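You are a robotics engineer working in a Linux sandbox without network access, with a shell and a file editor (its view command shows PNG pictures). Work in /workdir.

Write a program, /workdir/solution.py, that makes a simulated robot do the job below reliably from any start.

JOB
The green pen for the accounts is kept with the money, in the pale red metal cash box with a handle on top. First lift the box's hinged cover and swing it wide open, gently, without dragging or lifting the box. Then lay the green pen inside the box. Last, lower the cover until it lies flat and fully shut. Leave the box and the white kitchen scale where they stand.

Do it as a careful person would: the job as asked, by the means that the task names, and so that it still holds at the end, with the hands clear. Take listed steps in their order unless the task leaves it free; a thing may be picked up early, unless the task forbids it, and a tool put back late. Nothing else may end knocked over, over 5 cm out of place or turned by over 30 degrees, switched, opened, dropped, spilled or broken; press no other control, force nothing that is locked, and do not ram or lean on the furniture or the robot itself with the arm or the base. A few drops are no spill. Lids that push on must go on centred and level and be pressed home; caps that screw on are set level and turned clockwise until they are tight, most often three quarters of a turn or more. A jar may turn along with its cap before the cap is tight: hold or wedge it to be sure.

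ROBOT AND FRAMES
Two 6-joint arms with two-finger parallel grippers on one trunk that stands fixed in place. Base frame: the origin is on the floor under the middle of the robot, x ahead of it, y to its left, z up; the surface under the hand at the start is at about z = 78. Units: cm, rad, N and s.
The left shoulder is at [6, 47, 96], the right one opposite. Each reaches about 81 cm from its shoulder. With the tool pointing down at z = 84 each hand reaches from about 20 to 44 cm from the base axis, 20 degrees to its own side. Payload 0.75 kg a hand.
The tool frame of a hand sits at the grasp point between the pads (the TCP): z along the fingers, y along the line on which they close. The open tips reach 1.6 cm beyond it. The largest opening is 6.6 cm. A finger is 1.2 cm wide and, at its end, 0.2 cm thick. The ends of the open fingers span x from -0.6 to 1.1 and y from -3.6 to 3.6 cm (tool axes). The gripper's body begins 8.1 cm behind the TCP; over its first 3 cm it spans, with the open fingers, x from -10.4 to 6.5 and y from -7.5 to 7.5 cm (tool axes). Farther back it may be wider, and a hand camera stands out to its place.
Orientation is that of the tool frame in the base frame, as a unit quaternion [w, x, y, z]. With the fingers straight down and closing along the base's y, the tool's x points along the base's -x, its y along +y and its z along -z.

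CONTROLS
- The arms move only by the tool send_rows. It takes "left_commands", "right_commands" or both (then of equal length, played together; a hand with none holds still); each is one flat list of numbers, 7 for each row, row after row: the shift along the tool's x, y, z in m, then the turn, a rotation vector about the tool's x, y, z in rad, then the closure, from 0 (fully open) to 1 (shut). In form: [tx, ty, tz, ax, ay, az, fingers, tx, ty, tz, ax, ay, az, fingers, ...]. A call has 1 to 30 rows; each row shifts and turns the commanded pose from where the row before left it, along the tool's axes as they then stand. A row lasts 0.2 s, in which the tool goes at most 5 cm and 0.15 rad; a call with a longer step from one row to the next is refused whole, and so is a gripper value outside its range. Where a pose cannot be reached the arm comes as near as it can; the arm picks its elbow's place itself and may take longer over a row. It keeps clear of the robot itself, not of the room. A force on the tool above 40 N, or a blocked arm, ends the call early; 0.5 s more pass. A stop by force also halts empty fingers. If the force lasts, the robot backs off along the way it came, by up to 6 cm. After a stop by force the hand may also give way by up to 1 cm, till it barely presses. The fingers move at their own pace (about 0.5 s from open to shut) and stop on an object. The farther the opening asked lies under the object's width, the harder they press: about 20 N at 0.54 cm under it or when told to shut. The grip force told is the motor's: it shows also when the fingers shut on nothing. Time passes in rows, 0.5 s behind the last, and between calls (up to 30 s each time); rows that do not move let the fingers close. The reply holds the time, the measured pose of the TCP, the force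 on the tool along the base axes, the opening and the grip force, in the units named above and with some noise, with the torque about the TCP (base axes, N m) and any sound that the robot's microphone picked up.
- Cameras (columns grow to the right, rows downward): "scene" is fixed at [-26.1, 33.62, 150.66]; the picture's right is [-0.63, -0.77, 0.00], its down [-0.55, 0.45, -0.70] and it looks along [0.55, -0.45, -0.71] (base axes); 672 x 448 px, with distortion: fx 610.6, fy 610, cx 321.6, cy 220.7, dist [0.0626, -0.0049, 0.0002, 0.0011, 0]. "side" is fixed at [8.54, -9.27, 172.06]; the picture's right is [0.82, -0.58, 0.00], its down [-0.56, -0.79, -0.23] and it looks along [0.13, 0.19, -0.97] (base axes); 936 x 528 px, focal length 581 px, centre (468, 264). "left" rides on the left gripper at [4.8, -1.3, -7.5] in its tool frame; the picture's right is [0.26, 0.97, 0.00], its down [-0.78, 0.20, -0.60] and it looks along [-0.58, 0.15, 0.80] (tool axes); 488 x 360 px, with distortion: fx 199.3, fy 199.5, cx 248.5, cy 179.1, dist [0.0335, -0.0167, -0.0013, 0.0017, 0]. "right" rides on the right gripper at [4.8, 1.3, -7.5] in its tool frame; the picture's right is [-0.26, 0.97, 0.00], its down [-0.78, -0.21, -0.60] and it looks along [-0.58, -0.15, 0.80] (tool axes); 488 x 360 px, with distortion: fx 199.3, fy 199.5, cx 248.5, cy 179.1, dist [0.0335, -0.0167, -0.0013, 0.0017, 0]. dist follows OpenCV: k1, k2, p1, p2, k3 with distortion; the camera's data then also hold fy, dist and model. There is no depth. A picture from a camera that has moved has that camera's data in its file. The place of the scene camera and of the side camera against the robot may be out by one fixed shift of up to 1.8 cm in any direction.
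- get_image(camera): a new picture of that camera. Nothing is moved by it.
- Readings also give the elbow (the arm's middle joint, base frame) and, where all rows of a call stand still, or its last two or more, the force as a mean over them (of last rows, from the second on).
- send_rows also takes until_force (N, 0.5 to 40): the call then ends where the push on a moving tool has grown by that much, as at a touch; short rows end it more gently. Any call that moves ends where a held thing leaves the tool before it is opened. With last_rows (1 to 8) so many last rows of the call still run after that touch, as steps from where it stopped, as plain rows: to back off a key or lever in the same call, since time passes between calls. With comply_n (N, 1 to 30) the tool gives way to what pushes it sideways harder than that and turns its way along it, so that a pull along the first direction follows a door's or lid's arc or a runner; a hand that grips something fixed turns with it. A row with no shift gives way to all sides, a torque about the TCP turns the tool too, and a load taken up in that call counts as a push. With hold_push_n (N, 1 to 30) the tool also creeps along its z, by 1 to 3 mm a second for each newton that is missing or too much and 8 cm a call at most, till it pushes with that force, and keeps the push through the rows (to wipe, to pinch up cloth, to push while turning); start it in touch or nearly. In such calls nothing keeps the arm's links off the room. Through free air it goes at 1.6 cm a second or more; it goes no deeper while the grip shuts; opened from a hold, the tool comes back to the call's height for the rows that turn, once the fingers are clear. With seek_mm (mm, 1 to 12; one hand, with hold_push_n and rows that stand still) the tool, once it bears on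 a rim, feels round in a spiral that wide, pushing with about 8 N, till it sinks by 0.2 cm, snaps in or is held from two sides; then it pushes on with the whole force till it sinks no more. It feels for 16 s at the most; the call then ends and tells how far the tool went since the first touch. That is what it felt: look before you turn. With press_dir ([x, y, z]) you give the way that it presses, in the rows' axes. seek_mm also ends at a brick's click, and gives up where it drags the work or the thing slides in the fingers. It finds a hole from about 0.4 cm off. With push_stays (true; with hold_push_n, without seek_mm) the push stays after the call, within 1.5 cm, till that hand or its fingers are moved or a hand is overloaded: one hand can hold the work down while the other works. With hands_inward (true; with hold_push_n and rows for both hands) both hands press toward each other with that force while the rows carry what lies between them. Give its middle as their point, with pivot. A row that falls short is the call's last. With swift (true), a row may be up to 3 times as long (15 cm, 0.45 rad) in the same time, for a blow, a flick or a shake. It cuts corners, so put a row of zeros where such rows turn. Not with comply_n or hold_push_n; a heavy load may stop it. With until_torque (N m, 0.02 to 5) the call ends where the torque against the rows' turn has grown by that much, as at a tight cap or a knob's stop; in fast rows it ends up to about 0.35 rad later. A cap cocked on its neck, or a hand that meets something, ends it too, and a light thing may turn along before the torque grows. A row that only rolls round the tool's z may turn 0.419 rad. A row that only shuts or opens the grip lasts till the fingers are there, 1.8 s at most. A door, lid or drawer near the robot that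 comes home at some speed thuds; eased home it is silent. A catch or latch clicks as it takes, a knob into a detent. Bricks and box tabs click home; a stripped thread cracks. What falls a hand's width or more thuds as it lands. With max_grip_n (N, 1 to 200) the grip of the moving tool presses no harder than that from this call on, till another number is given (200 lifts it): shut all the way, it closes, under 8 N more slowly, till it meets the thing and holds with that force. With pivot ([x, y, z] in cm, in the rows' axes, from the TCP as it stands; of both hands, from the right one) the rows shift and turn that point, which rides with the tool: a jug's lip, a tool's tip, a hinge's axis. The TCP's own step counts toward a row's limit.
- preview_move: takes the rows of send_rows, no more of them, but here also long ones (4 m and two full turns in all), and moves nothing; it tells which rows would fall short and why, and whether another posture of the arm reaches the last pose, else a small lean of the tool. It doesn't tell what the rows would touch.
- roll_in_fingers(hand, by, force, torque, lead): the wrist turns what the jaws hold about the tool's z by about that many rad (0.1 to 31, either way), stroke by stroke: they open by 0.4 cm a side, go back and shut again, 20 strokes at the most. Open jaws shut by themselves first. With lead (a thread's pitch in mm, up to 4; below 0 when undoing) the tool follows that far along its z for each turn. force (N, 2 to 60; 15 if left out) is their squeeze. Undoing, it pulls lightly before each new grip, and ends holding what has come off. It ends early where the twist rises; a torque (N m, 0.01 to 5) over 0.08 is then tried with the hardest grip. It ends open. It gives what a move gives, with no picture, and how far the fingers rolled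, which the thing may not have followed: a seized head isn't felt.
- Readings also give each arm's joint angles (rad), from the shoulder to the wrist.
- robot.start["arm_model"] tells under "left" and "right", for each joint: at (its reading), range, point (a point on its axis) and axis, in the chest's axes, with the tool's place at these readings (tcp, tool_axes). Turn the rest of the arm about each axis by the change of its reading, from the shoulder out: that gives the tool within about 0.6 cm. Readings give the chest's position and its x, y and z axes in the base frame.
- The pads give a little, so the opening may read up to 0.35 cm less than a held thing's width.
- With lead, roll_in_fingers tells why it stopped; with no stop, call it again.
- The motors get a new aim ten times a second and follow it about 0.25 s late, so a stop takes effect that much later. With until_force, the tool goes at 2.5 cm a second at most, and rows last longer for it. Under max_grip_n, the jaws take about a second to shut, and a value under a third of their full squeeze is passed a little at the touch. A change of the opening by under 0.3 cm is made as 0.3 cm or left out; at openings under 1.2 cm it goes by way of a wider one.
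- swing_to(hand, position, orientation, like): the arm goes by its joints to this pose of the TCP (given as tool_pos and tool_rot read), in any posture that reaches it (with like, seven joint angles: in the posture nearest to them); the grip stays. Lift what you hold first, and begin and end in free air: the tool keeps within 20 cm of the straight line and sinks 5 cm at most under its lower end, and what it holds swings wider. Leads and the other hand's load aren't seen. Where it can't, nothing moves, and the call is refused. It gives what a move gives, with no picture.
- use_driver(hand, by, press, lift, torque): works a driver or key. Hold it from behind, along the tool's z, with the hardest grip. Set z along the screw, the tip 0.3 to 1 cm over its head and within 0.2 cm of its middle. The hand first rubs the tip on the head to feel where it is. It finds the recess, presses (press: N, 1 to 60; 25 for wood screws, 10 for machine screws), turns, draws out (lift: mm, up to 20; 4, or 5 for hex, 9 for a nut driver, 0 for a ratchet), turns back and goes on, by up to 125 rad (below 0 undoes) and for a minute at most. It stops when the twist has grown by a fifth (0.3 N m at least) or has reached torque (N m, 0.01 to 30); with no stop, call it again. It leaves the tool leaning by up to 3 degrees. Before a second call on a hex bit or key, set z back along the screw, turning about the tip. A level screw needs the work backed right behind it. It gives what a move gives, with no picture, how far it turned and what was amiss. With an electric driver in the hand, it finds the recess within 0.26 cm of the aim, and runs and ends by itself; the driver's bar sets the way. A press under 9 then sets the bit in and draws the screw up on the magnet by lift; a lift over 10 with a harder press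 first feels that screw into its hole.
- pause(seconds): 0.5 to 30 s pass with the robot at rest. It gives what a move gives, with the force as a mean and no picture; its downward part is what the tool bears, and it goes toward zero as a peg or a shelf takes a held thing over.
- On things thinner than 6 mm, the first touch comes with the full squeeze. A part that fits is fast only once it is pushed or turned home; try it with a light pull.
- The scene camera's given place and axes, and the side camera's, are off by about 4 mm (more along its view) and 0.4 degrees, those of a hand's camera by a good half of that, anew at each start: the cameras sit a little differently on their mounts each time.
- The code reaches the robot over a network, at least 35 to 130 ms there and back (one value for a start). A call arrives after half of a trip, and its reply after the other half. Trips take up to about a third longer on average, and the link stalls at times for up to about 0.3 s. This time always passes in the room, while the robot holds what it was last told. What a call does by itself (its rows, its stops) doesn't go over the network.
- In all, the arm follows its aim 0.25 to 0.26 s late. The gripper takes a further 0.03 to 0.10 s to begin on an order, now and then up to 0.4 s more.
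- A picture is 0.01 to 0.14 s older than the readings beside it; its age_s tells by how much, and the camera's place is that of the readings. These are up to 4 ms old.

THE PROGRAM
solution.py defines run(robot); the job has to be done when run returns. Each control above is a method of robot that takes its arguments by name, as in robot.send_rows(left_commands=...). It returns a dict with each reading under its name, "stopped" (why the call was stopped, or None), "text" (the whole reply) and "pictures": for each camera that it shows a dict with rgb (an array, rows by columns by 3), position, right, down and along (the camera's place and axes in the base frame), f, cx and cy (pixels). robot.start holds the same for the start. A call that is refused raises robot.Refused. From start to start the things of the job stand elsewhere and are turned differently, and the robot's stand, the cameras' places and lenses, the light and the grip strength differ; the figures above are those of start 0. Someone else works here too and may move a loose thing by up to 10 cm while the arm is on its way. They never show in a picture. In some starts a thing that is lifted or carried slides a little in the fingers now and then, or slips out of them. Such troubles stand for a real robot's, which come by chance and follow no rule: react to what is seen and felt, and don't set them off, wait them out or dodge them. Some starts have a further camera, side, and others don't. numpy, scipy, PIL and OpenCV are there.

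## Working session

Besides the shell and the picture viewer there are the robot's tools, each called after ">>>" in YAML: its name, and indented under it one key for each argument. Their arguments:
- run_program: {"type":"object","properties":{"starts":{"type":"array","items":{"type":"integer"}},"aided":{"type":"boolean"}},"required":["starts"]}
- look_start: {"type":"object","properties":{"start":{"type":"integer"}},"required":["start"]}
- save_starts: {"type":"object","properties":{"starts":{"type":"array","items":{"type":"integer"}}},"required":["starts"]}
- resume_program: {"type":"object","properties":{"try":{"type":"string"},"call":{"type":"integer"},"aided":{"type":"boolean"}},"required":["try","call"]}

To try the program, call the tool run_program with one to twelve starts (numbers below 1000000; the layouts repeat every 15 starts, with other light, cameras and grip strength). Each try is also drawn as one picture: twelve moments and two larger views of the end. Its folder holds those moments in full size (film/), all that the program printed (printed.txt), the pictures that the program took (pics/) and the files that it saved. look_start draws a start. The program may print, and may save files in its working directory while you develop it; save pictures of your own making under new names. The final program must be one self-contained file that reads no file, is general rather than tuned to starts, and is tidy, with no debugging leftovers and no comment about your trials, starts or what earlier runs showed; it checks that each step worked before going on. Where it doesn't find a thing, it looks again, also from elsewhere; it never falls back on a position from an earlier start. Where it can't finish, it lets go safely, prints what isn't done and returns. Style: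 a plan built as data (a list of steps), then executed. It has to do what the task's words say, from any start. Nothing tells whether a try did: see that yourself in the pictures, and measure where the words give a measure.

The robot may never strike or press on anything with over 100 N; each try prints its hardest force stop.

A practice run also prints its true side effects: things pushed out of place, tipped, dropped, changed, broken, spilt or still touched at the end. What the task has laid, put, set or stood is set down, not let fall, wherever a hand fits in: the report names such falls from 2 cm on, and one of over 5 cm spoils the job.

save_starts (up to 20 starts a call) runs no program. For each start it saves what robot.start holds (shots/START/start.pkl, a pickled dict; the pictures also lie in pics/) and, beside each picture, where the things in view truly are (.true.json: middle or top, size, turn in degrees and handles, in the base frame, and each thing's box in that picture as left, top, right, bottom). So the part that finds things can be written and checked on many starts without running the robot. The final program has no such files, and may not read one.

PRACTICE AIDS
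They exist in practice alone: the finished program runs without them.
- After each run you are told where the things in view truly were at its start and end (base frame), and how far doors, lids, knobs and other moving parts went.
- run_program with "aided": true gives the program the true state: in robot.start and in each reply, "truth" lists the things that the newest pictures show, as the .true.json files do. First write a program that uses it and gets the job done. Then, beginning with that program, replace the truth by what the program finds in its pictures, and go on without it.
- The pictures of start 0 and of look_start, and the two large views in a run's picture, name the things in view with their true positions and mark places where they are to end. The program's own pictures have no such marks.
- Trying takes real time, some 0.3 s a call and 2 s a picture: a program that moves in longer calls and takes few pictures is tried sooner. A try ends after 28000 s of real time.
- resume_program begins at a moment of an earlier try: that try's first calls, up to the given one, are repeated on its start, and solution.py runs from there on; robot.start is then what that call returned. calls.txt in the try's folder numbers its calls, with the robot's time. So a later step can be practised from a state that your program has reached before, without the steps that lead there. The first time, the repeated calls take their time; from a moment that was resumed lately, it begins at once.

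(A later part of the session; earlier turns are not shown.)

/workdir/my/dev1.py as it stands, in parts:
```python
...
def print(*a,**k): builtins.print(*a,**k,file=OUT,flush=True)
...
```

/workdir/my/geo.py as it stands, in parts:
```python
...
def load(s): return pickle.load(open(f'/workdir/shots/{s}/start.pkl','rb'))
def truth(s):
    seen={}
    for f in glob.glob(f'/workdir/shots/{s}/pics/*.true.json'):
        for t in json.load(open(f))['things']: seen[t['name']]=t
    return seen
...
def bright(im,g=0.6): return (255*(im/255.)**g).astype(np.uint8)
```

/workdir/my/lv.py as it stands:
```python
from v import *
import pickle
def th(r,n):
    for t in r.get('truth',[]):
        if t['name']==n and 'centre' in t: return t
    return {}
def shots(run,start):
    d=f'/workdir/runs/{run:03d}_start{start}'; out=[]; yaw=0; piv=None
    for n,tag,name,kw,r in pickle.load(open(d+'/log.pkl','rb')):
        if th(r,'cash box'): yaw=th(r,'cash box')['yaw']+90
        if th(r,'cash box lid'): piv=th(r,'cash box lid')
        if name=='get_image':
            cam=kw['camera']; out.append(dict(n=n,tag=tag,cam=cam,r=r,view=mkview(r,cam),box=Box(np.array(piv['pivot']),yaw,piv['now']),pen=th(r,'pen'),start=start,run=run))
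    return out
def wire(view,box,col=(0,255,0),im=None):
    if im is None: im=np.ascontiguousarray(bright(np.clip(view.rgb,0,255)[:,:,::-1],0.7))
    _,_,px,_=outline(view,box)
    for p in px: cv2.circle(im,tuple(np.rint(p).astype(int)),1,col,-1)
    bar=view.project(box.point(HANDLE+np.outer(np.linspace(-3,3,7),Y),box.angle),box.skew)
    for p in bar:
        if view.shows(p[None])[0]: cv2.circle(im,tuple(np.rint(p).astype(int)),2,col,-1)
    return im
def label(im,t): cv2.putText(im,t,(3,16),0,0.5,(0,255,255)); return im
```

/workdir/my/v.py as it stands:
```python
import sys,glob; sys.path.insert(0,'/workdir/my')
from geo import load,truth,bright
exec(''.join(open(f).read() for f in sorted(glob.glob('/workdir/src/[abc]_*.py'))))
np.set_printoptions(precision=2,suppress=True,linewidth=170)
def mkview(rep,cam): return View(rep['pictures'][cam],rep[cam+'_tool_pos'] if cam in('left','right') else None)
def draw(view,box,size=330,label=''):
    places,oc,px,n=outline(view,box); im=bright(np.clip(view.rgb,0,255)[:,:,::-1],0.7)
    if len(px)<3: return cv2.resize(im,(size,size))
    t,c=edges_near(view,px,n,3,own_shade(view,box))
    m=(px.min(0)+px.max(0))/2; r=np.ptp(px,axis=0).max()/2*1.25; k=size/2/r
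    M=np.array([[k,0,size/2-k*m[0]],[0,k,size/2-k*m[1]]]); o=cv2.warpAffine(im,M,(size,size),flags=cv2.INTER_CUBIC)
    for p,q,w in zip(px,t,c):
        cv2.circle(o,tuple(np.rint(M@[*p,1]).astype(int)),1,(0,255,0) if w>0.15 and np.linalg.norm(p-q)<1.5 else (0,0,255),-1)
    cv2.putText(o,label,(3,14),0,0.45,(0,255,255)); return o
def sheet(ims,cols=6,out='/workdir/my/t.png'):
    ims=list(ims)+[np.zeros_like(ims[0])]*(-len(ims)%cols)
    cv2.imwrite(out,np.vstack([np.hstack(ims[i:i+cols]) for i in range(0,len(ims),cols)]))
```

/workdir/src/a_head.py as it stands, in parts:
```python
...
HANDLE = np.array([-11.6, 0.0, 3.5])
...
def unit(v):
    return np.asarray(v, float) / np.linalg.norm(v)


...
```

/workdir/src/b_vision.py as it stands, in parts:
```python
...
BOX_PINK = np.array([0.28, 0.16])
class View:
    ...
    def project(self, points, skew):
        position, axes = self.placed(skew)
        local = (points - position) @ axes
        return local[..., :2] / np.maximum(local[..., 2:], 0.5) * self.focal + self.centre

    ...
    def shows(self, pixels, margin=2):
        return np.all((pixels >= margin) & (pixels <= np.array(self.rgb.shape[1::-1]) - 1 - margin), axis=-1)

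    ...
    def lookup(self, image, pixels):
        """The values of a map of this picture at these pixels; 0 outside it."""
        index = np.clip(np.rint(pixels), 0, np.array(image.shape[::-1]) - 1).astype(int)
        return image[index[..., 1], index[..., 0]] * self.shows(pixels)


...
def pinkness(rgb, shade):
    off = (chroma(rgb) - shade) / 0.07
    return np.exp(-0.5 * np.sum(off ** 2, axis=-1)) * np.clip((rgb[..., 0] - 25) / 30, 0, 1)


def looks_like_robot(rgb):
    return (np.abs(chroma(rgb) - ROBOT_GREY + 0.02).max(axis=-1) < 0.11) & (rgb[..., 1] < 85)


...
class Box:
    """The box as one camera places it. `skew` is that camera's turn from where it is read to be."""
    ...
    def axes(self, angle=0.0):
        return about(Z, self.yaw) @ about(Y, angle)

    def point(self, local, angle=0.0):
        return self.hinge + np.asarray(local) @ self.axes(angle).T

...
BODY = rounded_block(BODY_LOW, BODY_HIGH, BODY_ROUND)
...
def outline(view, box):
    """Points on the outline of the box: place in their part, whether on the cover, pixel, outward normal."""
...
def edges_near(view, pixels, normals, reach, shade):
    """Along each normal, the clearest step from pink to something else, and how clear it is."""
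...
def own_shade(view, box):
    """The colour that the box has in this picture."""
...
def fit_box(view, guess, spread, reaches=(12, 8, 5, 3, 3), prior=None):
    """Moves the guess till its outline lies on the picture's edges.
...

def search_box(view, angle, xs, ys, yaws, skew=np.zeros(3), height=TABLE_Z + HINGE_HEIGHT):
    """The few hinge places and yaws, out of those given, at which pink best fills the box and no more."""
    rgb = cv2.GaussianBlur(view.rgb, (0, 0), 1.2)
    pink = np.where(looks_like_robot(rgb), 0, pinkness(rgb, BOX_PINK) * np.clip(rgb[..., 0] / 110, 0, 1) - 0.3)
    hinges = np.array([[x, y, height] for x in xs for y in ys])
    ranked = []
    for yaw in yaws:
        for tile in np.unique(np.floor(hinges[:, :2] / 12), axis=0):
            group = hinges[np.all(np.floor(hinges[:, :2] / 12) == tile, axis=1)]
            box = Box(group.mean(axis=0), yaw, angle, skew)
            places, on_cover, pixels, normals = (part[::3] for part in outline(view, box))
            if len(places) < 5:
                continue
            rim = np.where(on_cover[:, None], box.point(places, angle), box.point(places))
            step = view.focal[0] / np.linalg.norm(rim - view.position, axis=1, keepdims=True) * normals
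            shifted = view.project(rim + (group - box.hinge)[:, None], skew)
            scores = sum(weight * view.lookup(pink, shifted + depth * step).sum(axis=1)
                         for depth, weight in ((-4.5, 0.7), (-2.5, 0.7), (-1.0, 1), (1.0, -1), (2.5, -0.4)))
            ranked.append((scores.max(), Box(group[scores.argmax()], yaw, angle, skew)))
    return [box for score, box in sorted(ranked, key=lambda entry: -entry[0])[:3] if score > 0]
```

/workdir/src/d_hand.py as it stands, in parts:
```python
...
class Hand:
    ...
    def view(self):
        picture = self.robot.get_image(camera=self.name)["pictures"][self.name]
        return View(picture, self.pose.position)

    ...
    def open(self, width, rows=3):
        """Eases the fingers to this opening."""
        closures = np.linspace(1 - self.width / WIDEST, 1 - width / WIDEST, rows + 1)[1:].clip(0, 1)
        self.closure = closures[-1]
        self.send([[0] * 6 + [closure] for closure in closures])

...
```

View /workdir/start0/pics/000_scene.png

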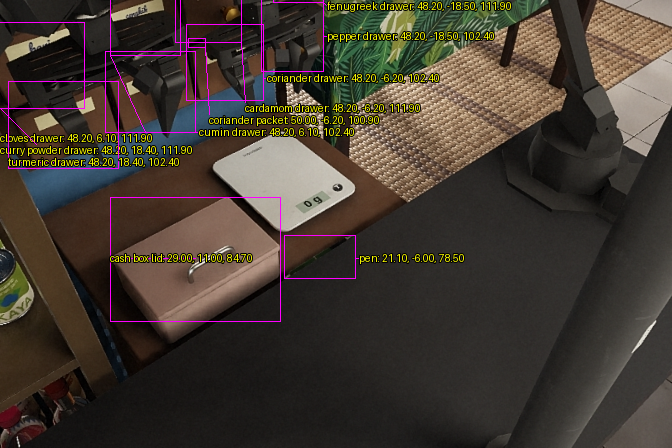

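```bash
cd /workdir; cat my/model.py; cat my/geo.py; cat my/s6.py; ls runs/010_start0 runs/010_start0/film
```

```text
import sys; sys.path.insert(0,'/workdir/my')
from geo import *
from xlib import unit,frame,rv,Rv
AM=load(0)['arm_model']
def fk(side,q):
    m=AM[side]; R=np.eye(3); t=np.zeros(3); pts=[];axs=[]
    for i in range(7):
        a=np.array(m['axis'][i]); p=np.array(m['point'][i])
        pts.append(R@p+t+[0,0,96]); axs.append(R@a)
        if i==2: continue
        Q=Rv(unit(a)*(q[i]-m['at'][i])); t=R@(p-Q@p)+t; R=R@Q
    return R@m['tcp']+t+[0,0,96], R@np.array(m['tool_axes']).T, np.array(pts), np.array(axs)
def ik(side,p,R,q0=None):
    q=np.array(AM[side]['at'] if q0 is None else q0,float); rg=np.array(AM[side]['range'])
    for it in range(80):
        t,T,pts,axs=fk(side,q); e=np.r_[p-t,20*rv(R@T.T)]
        if np.linalg.norm(e)<0.03: break
        J=np.r_[np.cross(axs,t-pts).T,20*axs.T]
        d=J.T@np.linalg.solve(J@J.T+4*np.eye(6),e); q=np.clip(q+d*min(1,0.4/np.abs(d).max()),rg[:,0],rg[:,1])
    return q,np.linalg.norm(e)
def grid(xs,ys,zs): return np.array([[x,y,z] for x in xs for y in ys for z in zs],float)
def hand(w):
    ls=np.linspace; P={}
    f=[]
    for z in ls(1.6,-8.1,9):
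        k=min(1,(1.6-z)/6.6); hw=0.6+2.2*k; th=0.25+2.6*k
        for s in(-1,1): f.append(grid([-hw+.2,.2,hw+.2],[s*w/2,s*(w/2+th)],[z]))
    P['fing']=np.vstack(f)
    P['rail']=grid([-2.8,0,2.8],ls(-7.5,7.5,9),[-8.1,-10.5])
    P['mount']=grid([-10.4,-8,-5],[-2.3,0,2.3],[-8.1,-10.5,-13])
    P['cube']=grid([4,6.5],[-2.6,0,2.6],[-7.6,-10])
    P['wrist']=grid([-3,0,3],[-3,0,3],[-13,-17,-21,-23])
    return P
def sdbox(X,lo,hi):
    d=np.maximum(np.array(lo)-X,X-np.array(hi)); return np.linalg.norm(np.maximum(d,0),axis=1)+np.minimum(d.max(1),0)
def layout(s):
    T=truth(s); dr=[t for t in T.values() if 'drawer' in t['name']]
    kx=dr[0]['handles'][0][0]; y0=min(t['centre'][1] for t in dr)
    if s%15==8: y0=-38.4
    return dict(kx=kx,y0=y0,P=np.array(T['cash box lid']['pivot']),pen=np.array(T['pen']['centre']),pyaw=T['pen']['yaw'])
LAY=[layout(s) for s in range(15)]
def env(L,th):
    kx,y0,P=L['kx'],L['y0'],L['P']; Q=Rv([0,np.radians(th),0])
    return {'cab':lambda X:np.minimum(sdbox(X,[kx+2.3,y0-6,99],[99,y0+43,200]),sdbox(X,[kx+3.5,y0-7,98.4],[99,y0+44,200])),
     'knob':lambda X:sdbox(X,[kx-0.6,y0-1.2,100.7],[99,y0+38.2,200]),
     'shelf':lambda X:sdbox(X,[kx-12.7,y0+46,0],[99,200,200]),
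     'table':lambda X:X[:,2]-78,
     'scale':lambda X:sdbox(X,[kx-7,y0-1.5,0],[kx+15.5,y0+15,80]),
     'plat':lambda X:sdbox(X,[-30,-70,0],[18,70,83.5]),
     'body':lambda X:sdbox(X-P,[-14.1,-10,-6],[-0.1,10,-0.1]),
     'lid':lambda X:sdbox((X-P)@Q,[-14.3,-10.2,0],[0,10.2,1.2]),
     }
def pts(side,p,R,w,q):
    P={k:p+v@R.T for k,v in hand(w).items()}
    _,_,J,_=fk(side,q); P['fore']=J[3]+np.linspace(0,1,10)[:,None]*(J[5]-J[3])
    return P
def clear(L,th,P,skip=()):
    out=[]
    for e,f in env(L,th).items():
        for k,X in P.items():
            if (k,e) in skip: continue
            out.append((round(float(f(X).min()-(3.5 if k=='fore' else 0)),1),k,e))
    return sorted(out)
def lidpt(L,th,a,y,h): return L['P']+Rv([0,np.radians(th),0])@[-a,y,h]
def RL(phi,psi):
    t=np.radians(phi); R=frame([np.sin(t),0,-np.cos(t)],[np.cos(t),0,np.sin(t)]); return R@Rv([0,-np.radians(psi),0])
def RF(gam,pitch,roll):
    g,p=np.radians([gam,pitch]); z=[np.cos(g)*np.cos(p),np.sin(g)*np.cos(p),-np.sin(p)]
    return frame(z,[-np.sin(g),np.cos(g),0])@Rv([0,0,np.radians(roll)])
if __name__=='__main__':
    np.set_printoptions(precision=2,suppress=True,linewidth=170)
    for s in (0,2,3,5,8,9,12,13):
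        L=LAY[s]
        for th,phi in((0,35),(35,35)):
            R=RL(phi,25); p=lidpt(L,th,11.6,0,3.5); q,e=ik('left',p,R)
            print(s,th,q,round(e,1),clear(L,th,pts('left',p,R,0.8,q),[('fing','lid'),('fing','body')])[:3])
import pickle,json,glob,cv2,numpy as np
def load(s): return pickle.load(open(f'/workdir/shots/{s}/start.pkl','rb'))
def truth(s):
    seen={}
    for f in glob.glob(f'/workdir/shots/{s}/pics/*.true.json'):
        for t in json.load(open(f))['things']: seen[t['name']]=t
    return seen
def KD(p):
    K=np.array([[p['f'],0,p['cx']],[0,p.get('fy',p['f']),p['cy']],[0,0,1.]])
    return K,np.array(p.get('dist',np.zeros(5)),float)
def Rm(p): return np.array([p['right'],p['down'],p['along']],float)
def proj(p,X):
    K,D=KD(p); Xc=(np.atleast_2d(X)-p['position'])@Rm(p).T
    return cv2.projectPoints(Xc.astype(float),np.zeros(3),np.zeros(3),K,D)[0][:,0]
def ray(p,uv):
    K,D=KD(p); n=cv2.undistortPoints(np.array(uv,float).reshape(-1,1,2),K,D)[:,0]
    d=np.c_[n,np.ones(len(n))]@Rm(p); return d/np.linalg.norm(d,axis=1,keepdims=True)
def onplane(p,uv,axis,val):
    d=ray(p,uv); t=(val-p['position'][axis])/d[:,axis]; return p['position']+d*t[:,None]
def crop(im,x0,y0,x1,y1,k,step=20):
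    c=cv2.resize(im[y0:y1,x0:x1],None,fx=k,fy=k,interpolation=cv2.INTER_CUBIC)
    for x in range((x0//step+1)*step,x1,step):
        X=int((x-x0+.5)*k); cv2.line(c,(X,0),(X,8),(0,255,255)); cv2.putText(c,str(x),(X-12,20),0,0.35,(0,255,255))
    for y in range((y0//step+1)*step,y1,step):
        Y=int((y-y0+.5)*k); cv2.line(c,(0,Y),(8,Y),(0,255,255)); cv2.putText(c,str(y),(10,Y+4),0,0.35,(0,255,255))
    return c
def bright(im,g=0.6): return (255*(im/255.)**g).astype(np.uint8)
from model import *
import itertools
np.set_printoptions(precision=2,suppress=True,linewidth=170)
def Rz(d): return Rv([0,0,np.radians(d)])
def Ry(d): return Rv([0,np.radians(d),0])
def dense(w):
    P=hand(w); ls=np.linspace
    P['rail']=grid(ls(-2.8,2.8,3),ls(-7.5,7.5,11),[-8.1,-10.5]); P['mount']=grid(ls(-10.4,-3,5),[-2.3,0,2.3],[-8.1,-10.5,-13])
    return P
def fk_(th,a,y,h,gam,pitch,nth):
    z=Rz(gam)@Ry(pitch)@[1,0,0]; return Ry(th)@[-a,y,h],frame(z,-Ry(nth)@[0,0,1])
def report(th,a,y,h,gam,pitch,nth,w=4.6,lid=None):
    p,R=fk_(th,a,y,h,gam,pitch,nth); cs=[]
    for s in (3,0):
        L=LAY[s]; P={k:L['P']+p+v@R.T for k,v in dense(w).items()}; cs+=clear(L,min(th,100),P,[('fing','lid')])[:5]
    u=[]
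    for c in sorted(cs):
        if c[1:] not in [x[1:] for x in u]: u.append(c)
    T=Ry(th).T@R; c=np.array([-a,y,h]); ti=c+T@[0,w/2,1.6]; to=c+T@[0,-w/2,1.6]
    zs=np.linspace(1.6,-5,40); o=c+(np.c_[0*zs,-w/2+0*zs,zs]@T.T); o=o[o[:,1]>-10]
    return u[0][0],f"th{th} a{a} y{y} h{h} g{gam} p{pitch} n{nth} inner {ti} outer ov {to[1]+10:.1f} gap {o[:,2].min()-1:.1f} {u[:3]}"
if __name__=='__main__':
  for r in [(28,9.8,-9.4,.6,55,19,28),(35,8.2,-9.0,.6,55,18,35),(50,9.2,-8.9,.5,55,13,45),(65,10,-8.8,.4,55,8,53),(80,8.6,-8.7,.3,55,4,62),(93,7.3,-8.6,.2,55,1,68),(103,7.3,-8.6,.2,55,1,68)]: print(report(*r)[1])
  res=[report(102,a,-8.5,.2,g,p,n,w=w) for a,g,p,n,w in itertools.product((6.5,7,7.5,8),(48,52,56),(-4,0,4),(50,58,66,74),(4.6,))]
  for r in sorted(res)[::-1][:14]: print(r[1])
runs/010_start0:
calls.txt
film
film.png
log.pkl
out.txt
pics
printed.txt
solution.py

runs/010_start0/film:
00_0s.png
01_7s.png
02_23s.png
03_35s.png
04_47s.png
05_57s.png
06_76s.png
07_90s.png
08_101s.png
09_113s.png
10_133s.png
11_138s.png
```

```bash
cd /workdir/my; cat > q1.py <<'E'
from lv import *
S=shots(10,0)
for s in S: print(s['n'],s['tag'],s['cam'],s['box'].angle)
ims=[label(wire(s['view'],s['box']),f"{s['tag']} {s['box'].angle}") for s in S if s['cam'] in('left','right') and s['tag'] in('far0','near0','before28','fork80','forkend','check0','check','far100','before100','down','final') or s['tag'][:3]=='far' or s['tag'][:4]=='near']
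sheet(ims,4)
E
python3 q1.py
```

```text
3 survey scene -0.0
4 survey side -0.0
6 far0 left -0.0
9 near0 left -0.0
27 before28 right 29.1
37 fork80 right 67.7
41 forkend right 90.1
45 rest right 90.9
47 check0 right 90.9
48 check0 scene 90.9
50 penfar right 90.9
52 pennear right 90.9
61 lift right 90.9
65 overbox right 90.9
73 check right 90.9
77 far100 right 90.9
81 before100 right 90.9
96 down right 21.2
98 far21 left 20.9
101 near21 left 20.7
116 final left -0.0
118 final scene -0.0
```

View /workdir/my/t.png

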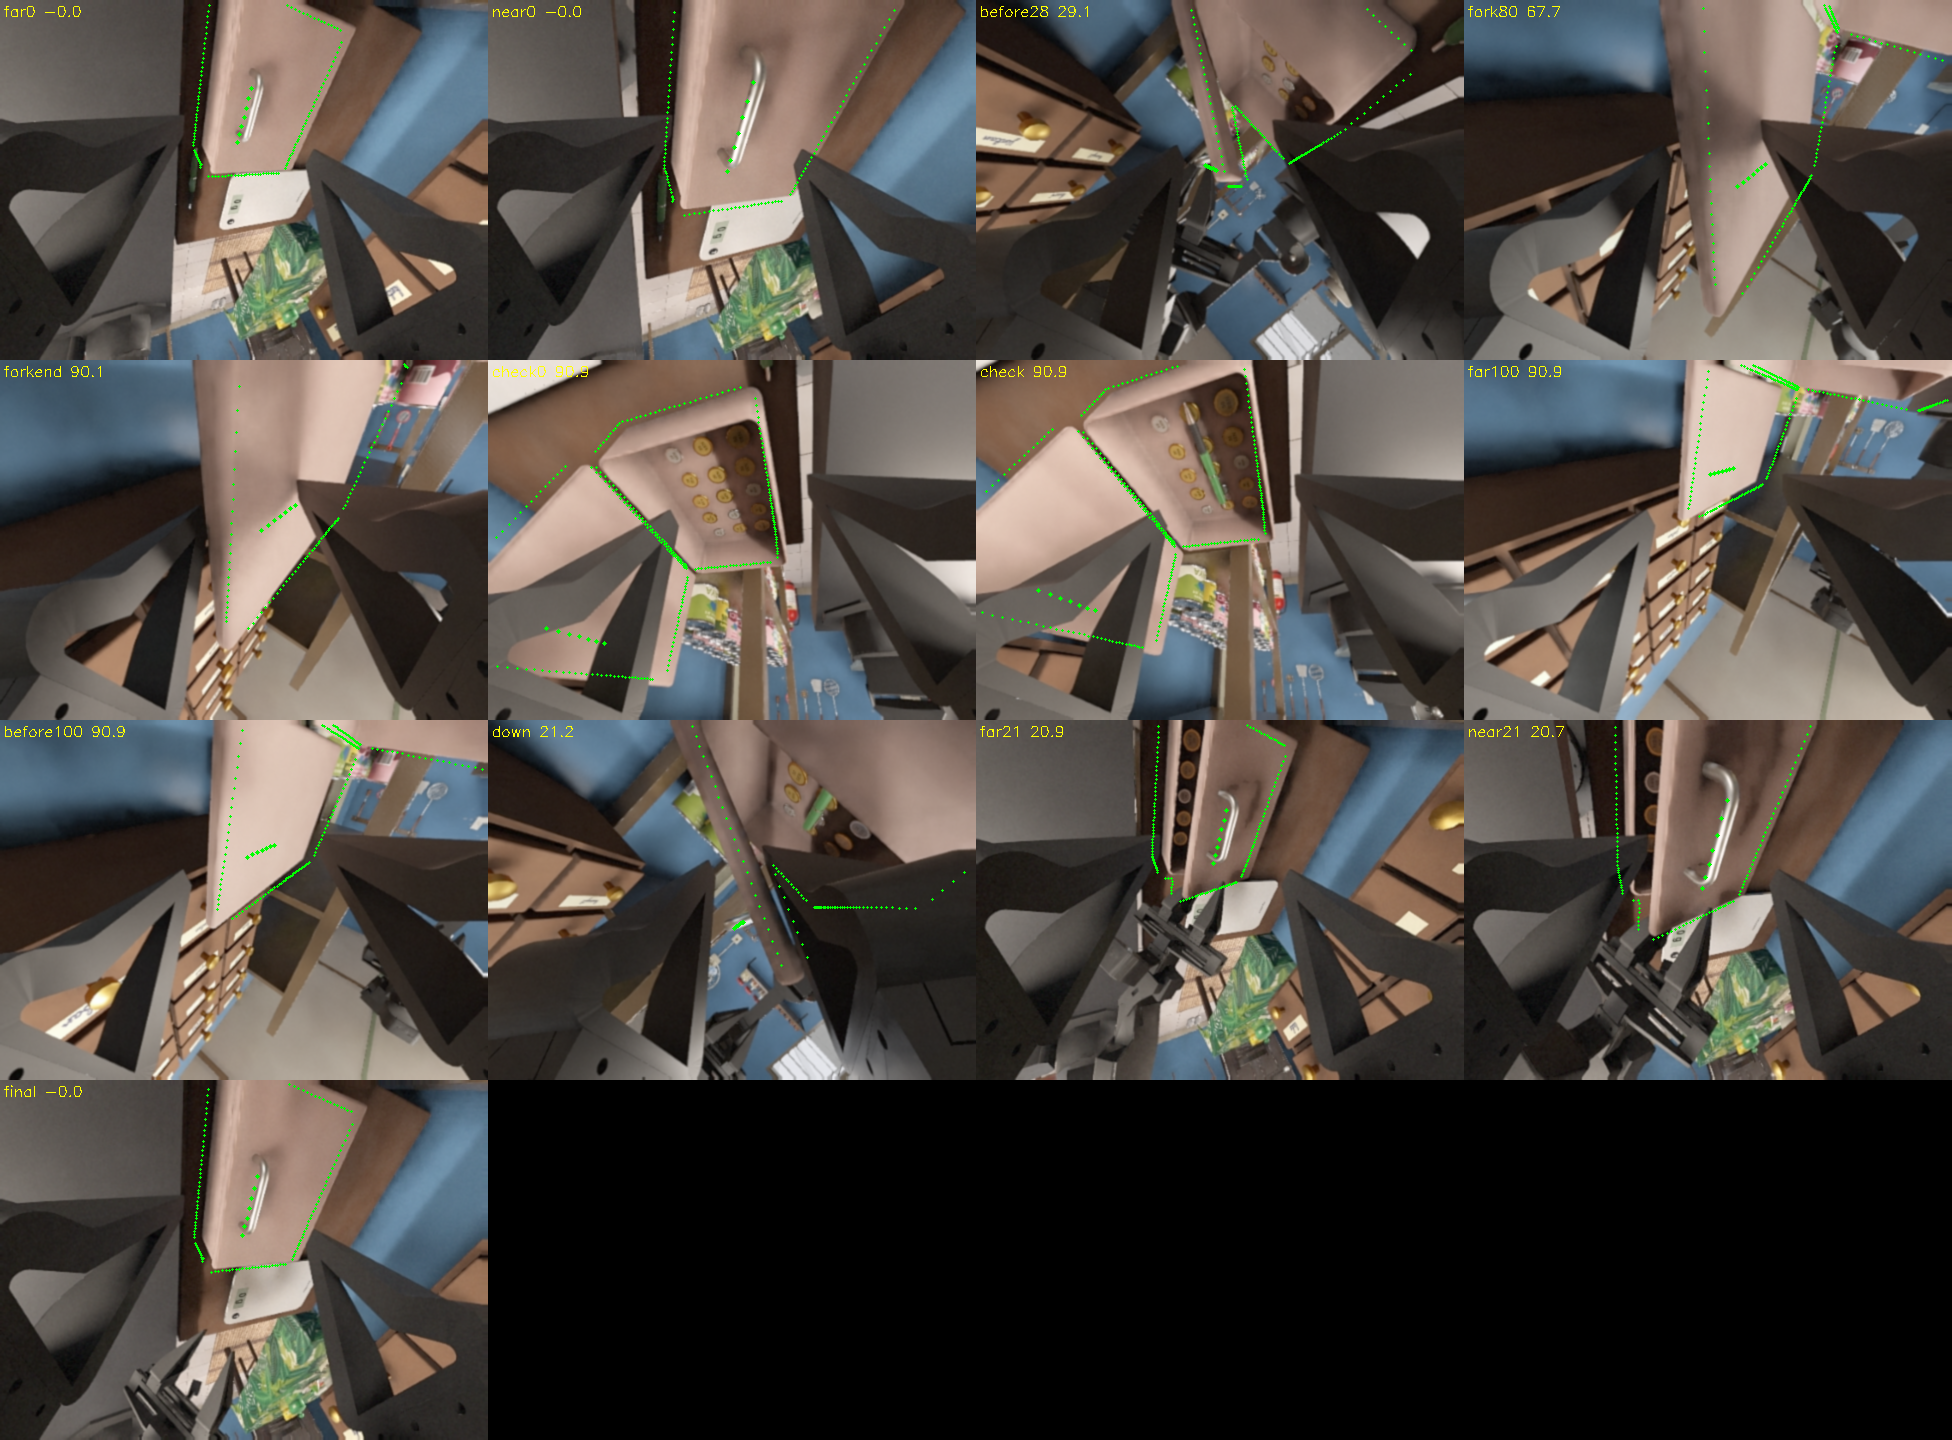

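```bash
cd /workdir/my; cat > q2.py <<'E'
from lv import *
print(truth(0)['cash box lid'])
ims=[]
for s in range(60):
    st=load(s); v=mkview(st,'scene'); P=np.array(truth(s)['cash box lid']['pivot'])
    b=Box(P,0,90); px=v.project(b.point([[-14.2,-10,0],[-14.2,10,0],[0,-10,0],[0,10,0]],90),np.zeros(3))
    pb=v.project(b.point([[-14.2,-10,-6],[-14.2,10,-6]]),np.zeros(3))
    if s<30: print(s,v.position,px.round().ravel(),pb.round().ravel(),'side' in st['pictures'])
for run,st in((9,9),(10,0),(10,13),(10,1)):
    for s in shots(run,st):
        if s['cam']=='scene' and s['box'].angle>20: ims.append(label(wire(s['view'],s['box']),f"{st} {s['tag']} {s['box'].angle}"))
sheet(ims,2)
E
python3 q2.py
```

```text
{'name': 'cash box lid', 'centre': [29.0, 11.0, 84.7], 'handles': [[24.6, 11.0, 87.6]], 'moves': 'turns', 'axis': [0.0, 1.0, 0.0], 'pivot': [36.2, 11.0, 84.1], 'now': -0.0, 'shut_open': [0.0, 100.0], 'box': [144, 45, 269, 152]}
0 [-26.1   33.62 150.66] [221. 135.  86. 196. 231. 207. 113. 269.] [287. 286. 170. 359.] True
1 [-33.46 -65.74 221.05] [406. 217. 350. 174. 400. 249. 348. 207.] [363. 291. 312. 247.] True
2 [-14.86 -51.54 145.77] [429. 187. 348. 139. 420. 256. 346. 203.] [356. 317. 288. 255.] True
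3 [ 45.41 -98.66 163.06] [461. 216. 458. 158. 451. 276. 449. 214.] [375. 291. 382. 230.] True
4 [  9.   -66.19 136.69] [457. 212. 410. 159. 446. 289. 404. 227.] [360. 329. 332. 261.] True
5 [ 10.24 -85.31 166.36] [429. 213. 398. 157. 422. 270. 393. 211.] [351. 302. 331. 239.] True
6 [-14.42  40.47 151.56] [199. 179.  73. 268. 212. 251. 104. 339.] [286. 322. 186. 422.] True
7 [ 34.56 -56.5  155.49] [408. 238. 391. 136. 397. 296. 383. 198.] [303. 319. 303. 222.] True
8 [-15.59 -41.09 143.66] [550. 204. 432. 152. 528. 282. 422. 225.] [468. 360. 364. 291.] True
9 [ 32.   -52.97 157.02] [425. 216. 422. 128. 411. 269. 411. 183.] [329. 280. 338. 198.] True
10 [ 33.11 -71.6  139.28] [449. 218. 443. 155. 436. 292. 433. 222.] [346. 310. 357. 240.] True
11 [-18.58 -55.06 135.4 ] [450. 184. 352. 148. 441. 265. 350. 223.] [380. 335. 291. 281.] True
12 [ 43.18 -80.75 200.98] [435. 239. 455. 158. 424. 271. 443. 195.] [358. 265. 380. 193.] True
13 [-16.23  42.6  142.69] [193. 146.  60. 209. 205. 225.  88. 292.] [270. 298. 157. 379.] True
14 [ 39.3  -54.64 152.16] [438. 229. 456. 140. 424. 290. 441. 202.] [334. 292. 362. 209.] True
15 [-25.6   40.24 146.57] [211. 136.  79. 201. 222. 212. 107. 279.] [285. 287. 173. 366.] True
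16 [ 26.63 -98.11 156.27] [385. 238. 365. 183. 381. 302. 363. 242.] [305. 332. 297. 269.] True
17 [  6.63 -69.09 137.67] [444. 197. 399. 150. 434. 267. 394. 212.] [356. 305. 329. 244.] True
18 [ 40.41 -75.77 139.68] [495. 214. 479. 152. 478. 288. 466. 219.] [386. 308. 389. 238.] True
19 [ 40.71 -65.14 138.31] [452. 226. 458. 161. 439. 303. 447. 230.] [346. 315. 368. 245.] True
20 [ 23.33 -56.07 148.64] [447. 218. 416. 144. 433. 281. 407. 204.] [348. 309. 335. 231.] True
21 [  29.34 -124.14  189.31] [396. 205. 395. 163. 392. 248. 392. 204.] [338. 262. 343. 217.] True
22 [-54.95 -88.55 197.76] [406. 208. 352. 176. 401. 248. 350. 215.] [365. 289. 315. 252.] True
23 [-24.64 -49.93 183.82] [481. 229. 400. 178. 468. 275. 394. 225.] [421. 333. 349. 277.] True
24 [-65.4  -99.39 179.49] [392. 208. 342. 182. 389. 252. 341. 224.] [351. 289. 305. 258.] True
25 [ 30.74 -63.38 150.16] [418. 219. 408. 139. 407. 282. 399. 200.] [320. 300. 325. 220.] True
26 [  21.   -101.    157.29] [389. 213. 362. 165. 385. 275. 360. 222.] [314. 307. 298. 251.] True
27 [-26.81 -36.91 168.17] [456. 191. 355. 153. 443. 244. 352. 206.] [409. 315. 317. 272.] True
28 [ 17.45 -61.08 142.83] [433. 203. 396. 146. 423. 270. 390. 208.] [343. 305. 322. 238.] True
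29 [ -9.75  42.27 147.06] [222. 196. 101. 278. 231. 272. 126. 358.] [307. 342. 210. 442.] True
```

View /workdir/my/t.png

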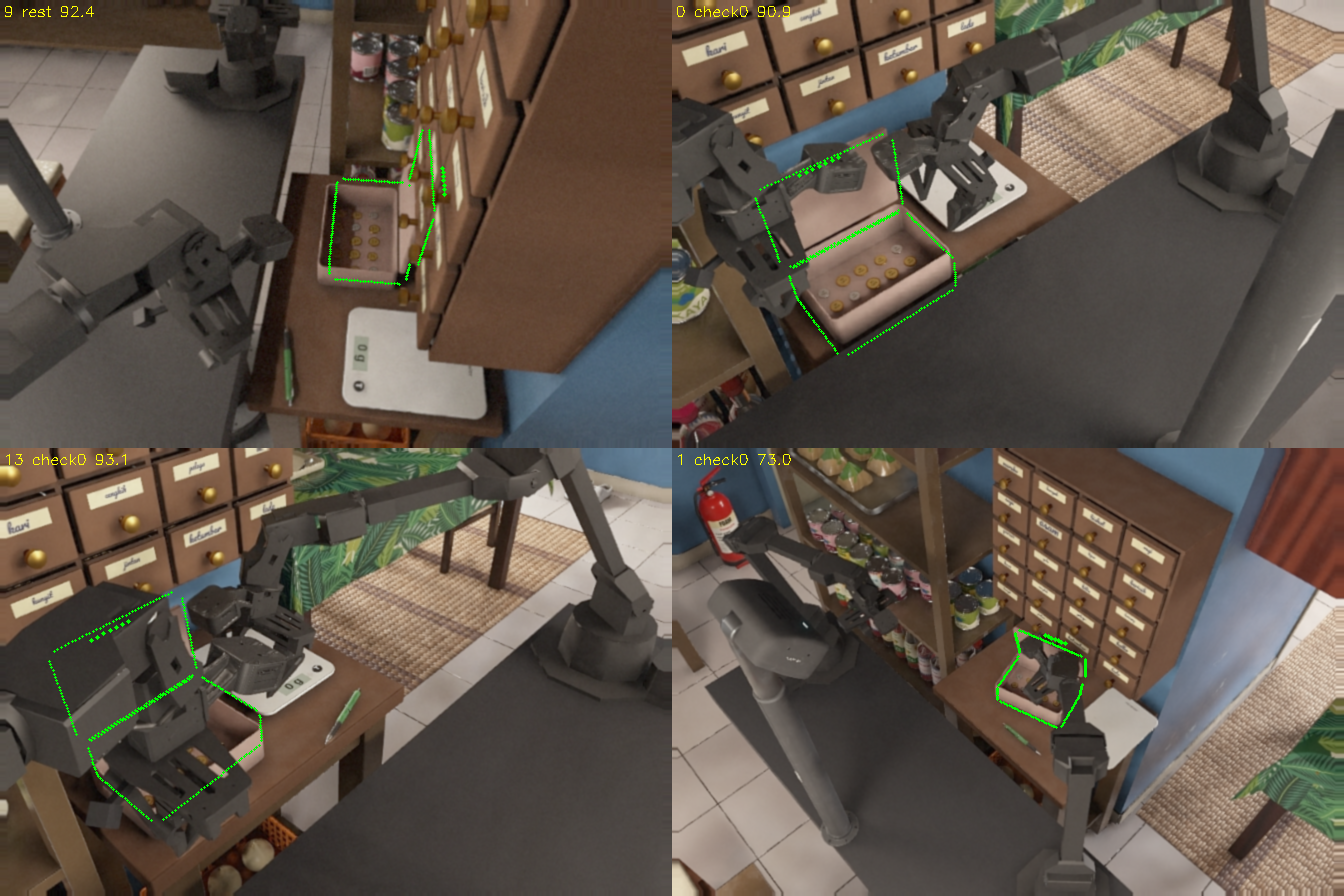

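```bash
cd /workdir; python3 - <<'E'
s=open('src/b_vision.py').read()
i=s.index('def search_box')
s=s[:i]+'''def search_box(view, guesses, shifts):
    """The few of these guesses, each moved by one of the shifts, that pink best fills and does not overflow."""
    rgb = cv2.GaussianBlur(view.rgb, (0, 0), 1.2)
    pink = np.where(looks_like_robot(rgb), 0, pinkness(rgb, BOX_PINK) * np.clip(rgb[..., 0] / 110, 0, 1) - 0.3)
    tiles = np.rint(shifts / 12)
    ranked = []
    for guess in guesses:
        for tile in np.unique(tiles, axis=0):
            hinges = guess.hinge + shifts[np.all(tiles == tile, axis=1)]
            box = replace(guess, hinge=hinges.mean(axis=0))
            places, on_cover, _, normals = (part[::3] for part in outline(view, box))
            if len(places) < 5:
                continue
            rim = np.where(on_cover[:, None], box.point(places, box.angle), box.point(places))
            step = view.focal[0] / np.linalg.norm(rim - view.position, axis=1, keepdims=True) * normals
            shifted = view.project(rim + (hinges - box.hinge)[:, None], box.skew)
            scores = sum(weight * view.lookup(pink, shifted + depth * step).sum(axis=1)
                         for depth, weight in ((-3.0, 0.5), (-1.5, 0.7), (-0.6, 1), (0.6, -1), (1.5, -0.4)))
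            ranked.append((scores.max(), replace(box, hinge=hinges[scores.argmax()])))
    return [box for score, box in sorted(ranked, key=lambda entry: -entry[0])[:4] if score > 0]


def lattice(first, second, span, step):
    """Shifts along two directions, up to `span` each way."""
    amounts = np.arange(-span, span + step / 2, step)
    return np.array([a * first + b * second for a in amounts for b in amounts])


def locate_box(view, guess, spread, angles=None):
    """The best fit near the guess, tried from the guess itself and from shifts across the line of sight."""
    sight = unit(guess.point(np.mean(BODY, axis=0)) - view.position)
    across = unit(np.cross(sight, view.axes[:, 1]))
    guesses = [replace(guess, angle=angle) for angle in angles or [guess.angle]]
    seeds = search_box(view, guesses, lattice(across, np.cross(sight, across), 2.5 * spread[0], spread[0] / 4))
    fits = [fit_box(view, seed, spread, prior=guess) for seed in [guess, *seeds]]
    return max(fits, key=lambda box: box.support * box.share)
'''
open('src/b_vision.py','w').write(s)
E
cd my; cat > q3.py <<'E'
from lv import *
import time
def ov(view,box,txt):
    im=np.ascontiguousarray(bright(np.clip(view.rgb,0,255)[:,:,::-1],0.7))
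    places,oc,px,n=outline(view,box)
    if len(px)>3:
        t,c=edges_near(view,px,n,3,own_shade(view,box))
        for p,q,w in zip(px,t,c): cv2.circle(im,tuple(np.rint(p).astype(int)),1,(0,255,0) if w>0.15 and np.linalg.norm(p-q)<1.5 else (0,0,255),-1)
    bar=view.project(box.point(HANDLE+np.outer(np.linspace(-3,3,5),Y),box.angle),box.skew)
    for p in bar:
        if view.shows(p[None])[0]: cv2.circle(im,tuple(np.rint(p).astype(int)),2,(255,255,0),-1)
    return label(im,txt)
if __name__=='__main__':
  ims=[]
  for run,st in((9,9),(10,0),(10,13),(10,1)):
    for s in shots(run,st):
        if s['cam']==sys.argv[1] and any(s['tag'].startswith(k) for k in sys.argv[2].split(',')):
            g=s['box']; t=time.time(); b=locate_box(s['view'],g,(1.5,1.5,0.7,4,4))
            print(st,s['tag'],g.angle,'d',b.hinge-g.hinge,'yaw %.1f ang %.1f'%(b.yaw-g.yaw,b.angle-g.angle),'skew',np.degrees(b.skew),b.support,round(b.share,2),'%.1fs'%(time.time()-t))
            ims.append(ov(s['view'],b,f"{st} {s['tag']} {g.angle}"))
  sheet(ims,4)
E
python3 q3.py left far,near,final
```

```text
9 far0 -0.0 d [-0.46  0.54 -0.19] yaw -0.0 ang 1.6 skew [-0.14  2.03  0.22] 120 0.99 0.1s
9 near0 -0.0 d [-0.01  0.3   0.16] yaw -0.0 ang 0.2 skew [-0.89  0.65  0.06] 94 0.99 0.1s
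9 far28 27.5 d [ 1.8  -0.39 -1.62] yaw -0.0 ang 0.2 skew [-0.15 -0.41  0.42] 92 0.71 0.1s
9 near28 27.4 d [1.43 0.42 0.09] yaw -0.0 ang -0.6 skew [-0.57 -3.15  0.11] 70 0.71 0.1s
9 final -0.0 d [0.06 0.22 0.18] yaw -0.0 ang -0.2 skew [-0.93  0.53  0.03] 72 0.81 0.1s
0 far0 -0.0 d [ 0.05  0.59 -0.54] yaw -0.0 ang 2.2 skew [ 0.51  3.11 -0.77] 121 0.99 0.1s
0 near0 -0.0 d [ 0.54  0.52 -0.01] yaw -0.0 ang -0.7 skew [-0.38  0.36 -0.67] 91 1.0 0.1s
0 far21 20.9 d [ 0.62  0.38 -0.12] yaw 0.0 ang -0.0 skew [-0.2   1.5  -1.44] 110 0.92 0.1s
0 near21 20.7 d [ 0.66  0.59 -0.02] yaw 0.0 ang -0.4 skew [-0.14  0.26 -1.12] 82 0.95 0.1s
0 final -0.0 d [0.35 0.62 0.05] yaw -0.0 ang -0.1 skew [ 0.26  1.58 -1.  ] 113 1.0 0.1s
13 far0 -0.0 d [ 0.18  0.45 -0.18] yaw -0.1 ang 2.4 skew [-1.01 -0.52  0.86] 114 0.97 0.1s
13 near0 -0.0 d [ 0.21  0.57 -0.26] yaw -0.0 ang 1.7 skew [-1.31  0.47  0.44] 88 0.93 0.1s
13 far100 100.0 d [ 2.4   0.88 -0.58] yaw -0.1 ang -6.3 skew [ 0.18 -6.15  1.43] 123 0.83 0.1s
1 far0 -0.0 d [ 0.83  1.28 -0.55] yaw 0.0 ang -0.7 skew [-1.06 -4.18 -3.96] 97 1.0 0.1s
1 near0 -0.0 d [ 0.76  1.61 -0.69] yaw 0.0 ang 0.4 skew [-0.88 -3.31 -4.05] 85 0.99 0.1s
```

View /workdir/my/t.png

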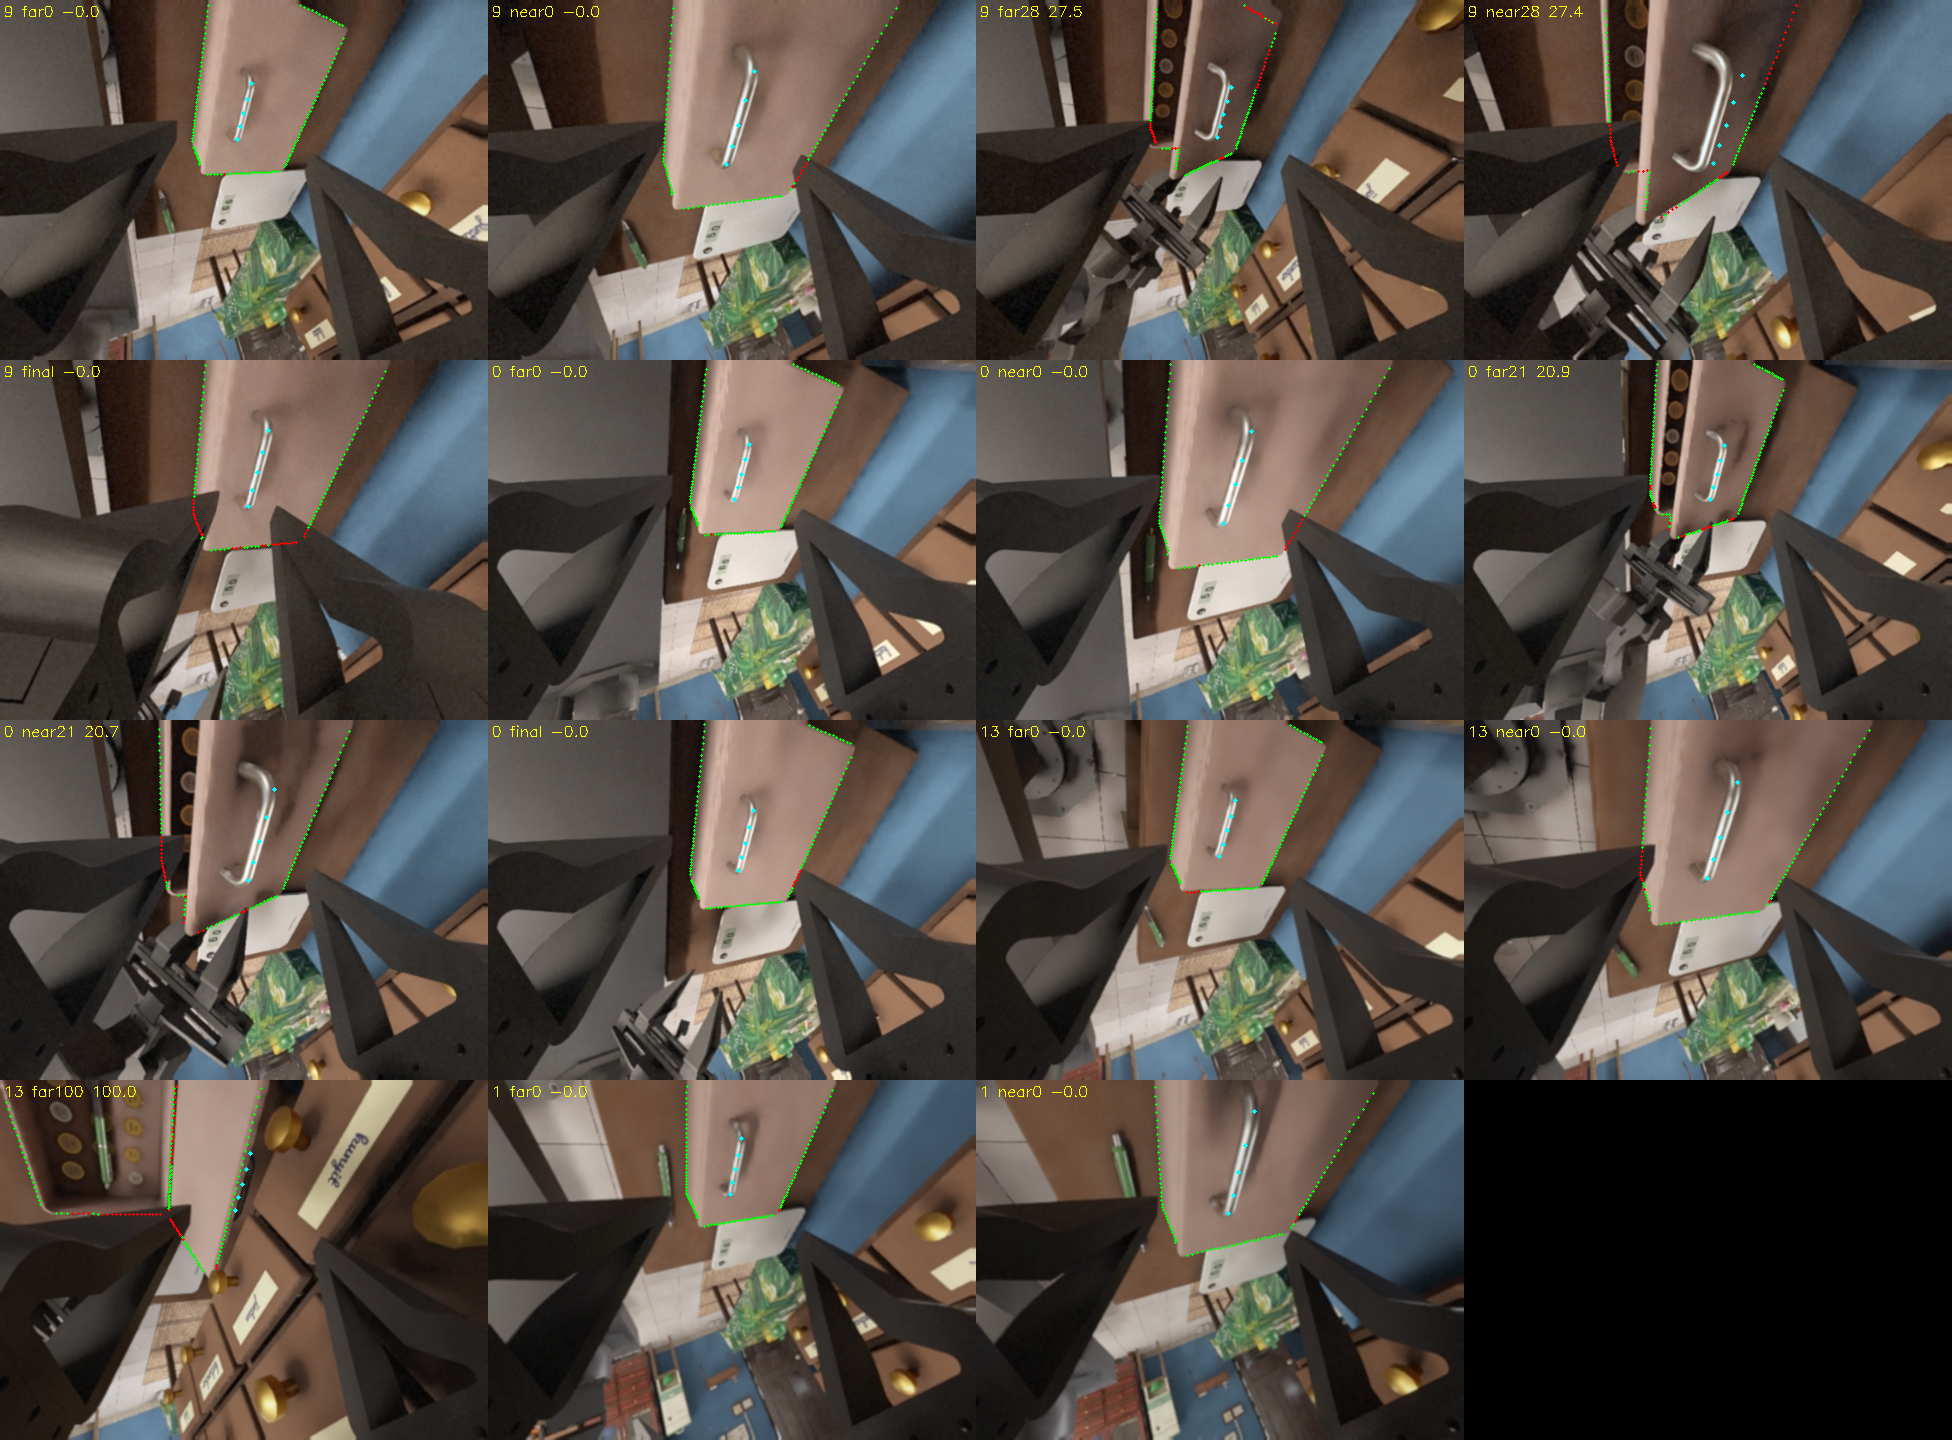

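```bash
cd /workdir/my; python3 q3.py right before,far,check,rest
```

```text
9 before28 30.1 d [-0.42  0.56 -0.38] yaw -0.0 ang 0.7 skew [ 1.6   0.31 -0.52] 111 0.83 0.2s
9 rest 92.4 d [ 1.   -0.19  0.15] yaw 0.1 ang -1.9 skew [ 2.79 -0.57  1.06] 193 0.92 0.2s
9 check 92.4 d [ 0.64 -0.19 -0.17] yaw 0.0 ang 0.8 skew [3.13 0.26 0.08] 175 0.85 0.2s
9 far100 92.4 d [ 0.11  1.1  -0.63] yaw 0.0 ang 0.5 skew [ 0.85 -1.09 -1.8 ] 144 0.95 0.2s
9 before100 92.4 d [ 0.13  1.18 -0.26] yaw 0.1 ang 0.9 skew [ 2.   -0.82 -2.04] 102 0.87 0.2s
0 before28 29.1 d [ 0.4  -0.31 -0.19] yaw -0.1 ang -2.4 skew [-0.69  1.18  3.6 ] 122 0.7 0.1s
0 rest 90.9 d [ 1.08  0.03 -0.55] yaw 0.3 ang -0.7 skew [-2.83 -1.59 -4.84] 147 0.87 0.1s
0 check0 90.9 d [-0.29 -0.04  0.73] yaw 0.1 ang 0.4 skew [-0.35 -1.31 -2.21] 188 0.85 0.1s
0 check 90.9 d [-0.34 -0.34  0.69] yaw 0.1 ang -0.1 skew [-0.66 -1.36 -2.26] 199 0.96 0.1s
0 far100 90.9 d [ 0.69 -0.61  0.01] yaw -0.0 ang 0.1 skew [0.64 2.66 2.35] 166 0.8 0.1s
0 before100 90.9 d [ 0.64 -0.77  0.08] yaw -0.0 ang -0.3 skew [0.47 2.21 2.15] 129 0.9 0.1s
13 before28 28.3 d [-1.75  0.98  0.78] yaw -0.1 ang 1.2 skew [-2.07  1.77 -1.57] 127 0.77 0.1s
13 rest 93.1 d [-0.38  0.82  1.38] yaw -0.2 ang 1.4 skew [0.89 3.13 1.83] 188 0.94 0.1s
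13 check0 93.1 d [-0.04  0.78  0.58] yaw -0.1 ang 0.9 skew [0.53 2.45 1.27] 174 0.89 0.1s
13 check 93.2 d [0.28 0.85 0.66] yaw -0.1 ang -0.4 skew [0.43 1.35 1.14] 192 0.91 0.1s
13 far100 93.2 d [-1.59  0.69  0.66] yaw -0.0 ang 0.3 skew [-1.93  0.17 -3.86] 132 0.77 0.1s
13 before100 93.2 d [-1.97  1.59  0.48] yaw -0.0 ang 0.6 skew [-2.08  1.28 -2.9 ] 131 0.77 0.1s
1 before28 30.1 d [-4.3   2.09 -0.61] yaw -0.3 ang 5.2 skew [-0.29  6.34 -0.96] 126 0.8 0.1s
1 rest 73.0 d [ 0.75  0.26 -0.1 ] yaw 0.0 ang -0.6 skew [3.25 5.15 0.21] 239 0.9 0.1s
1 check0 73.0 d [ 0.17  0.21 -0.43] yaw 0.0 ang -1.0 skew [ 3.84  2.84 -1.56] 177 0.84 0.1s
```

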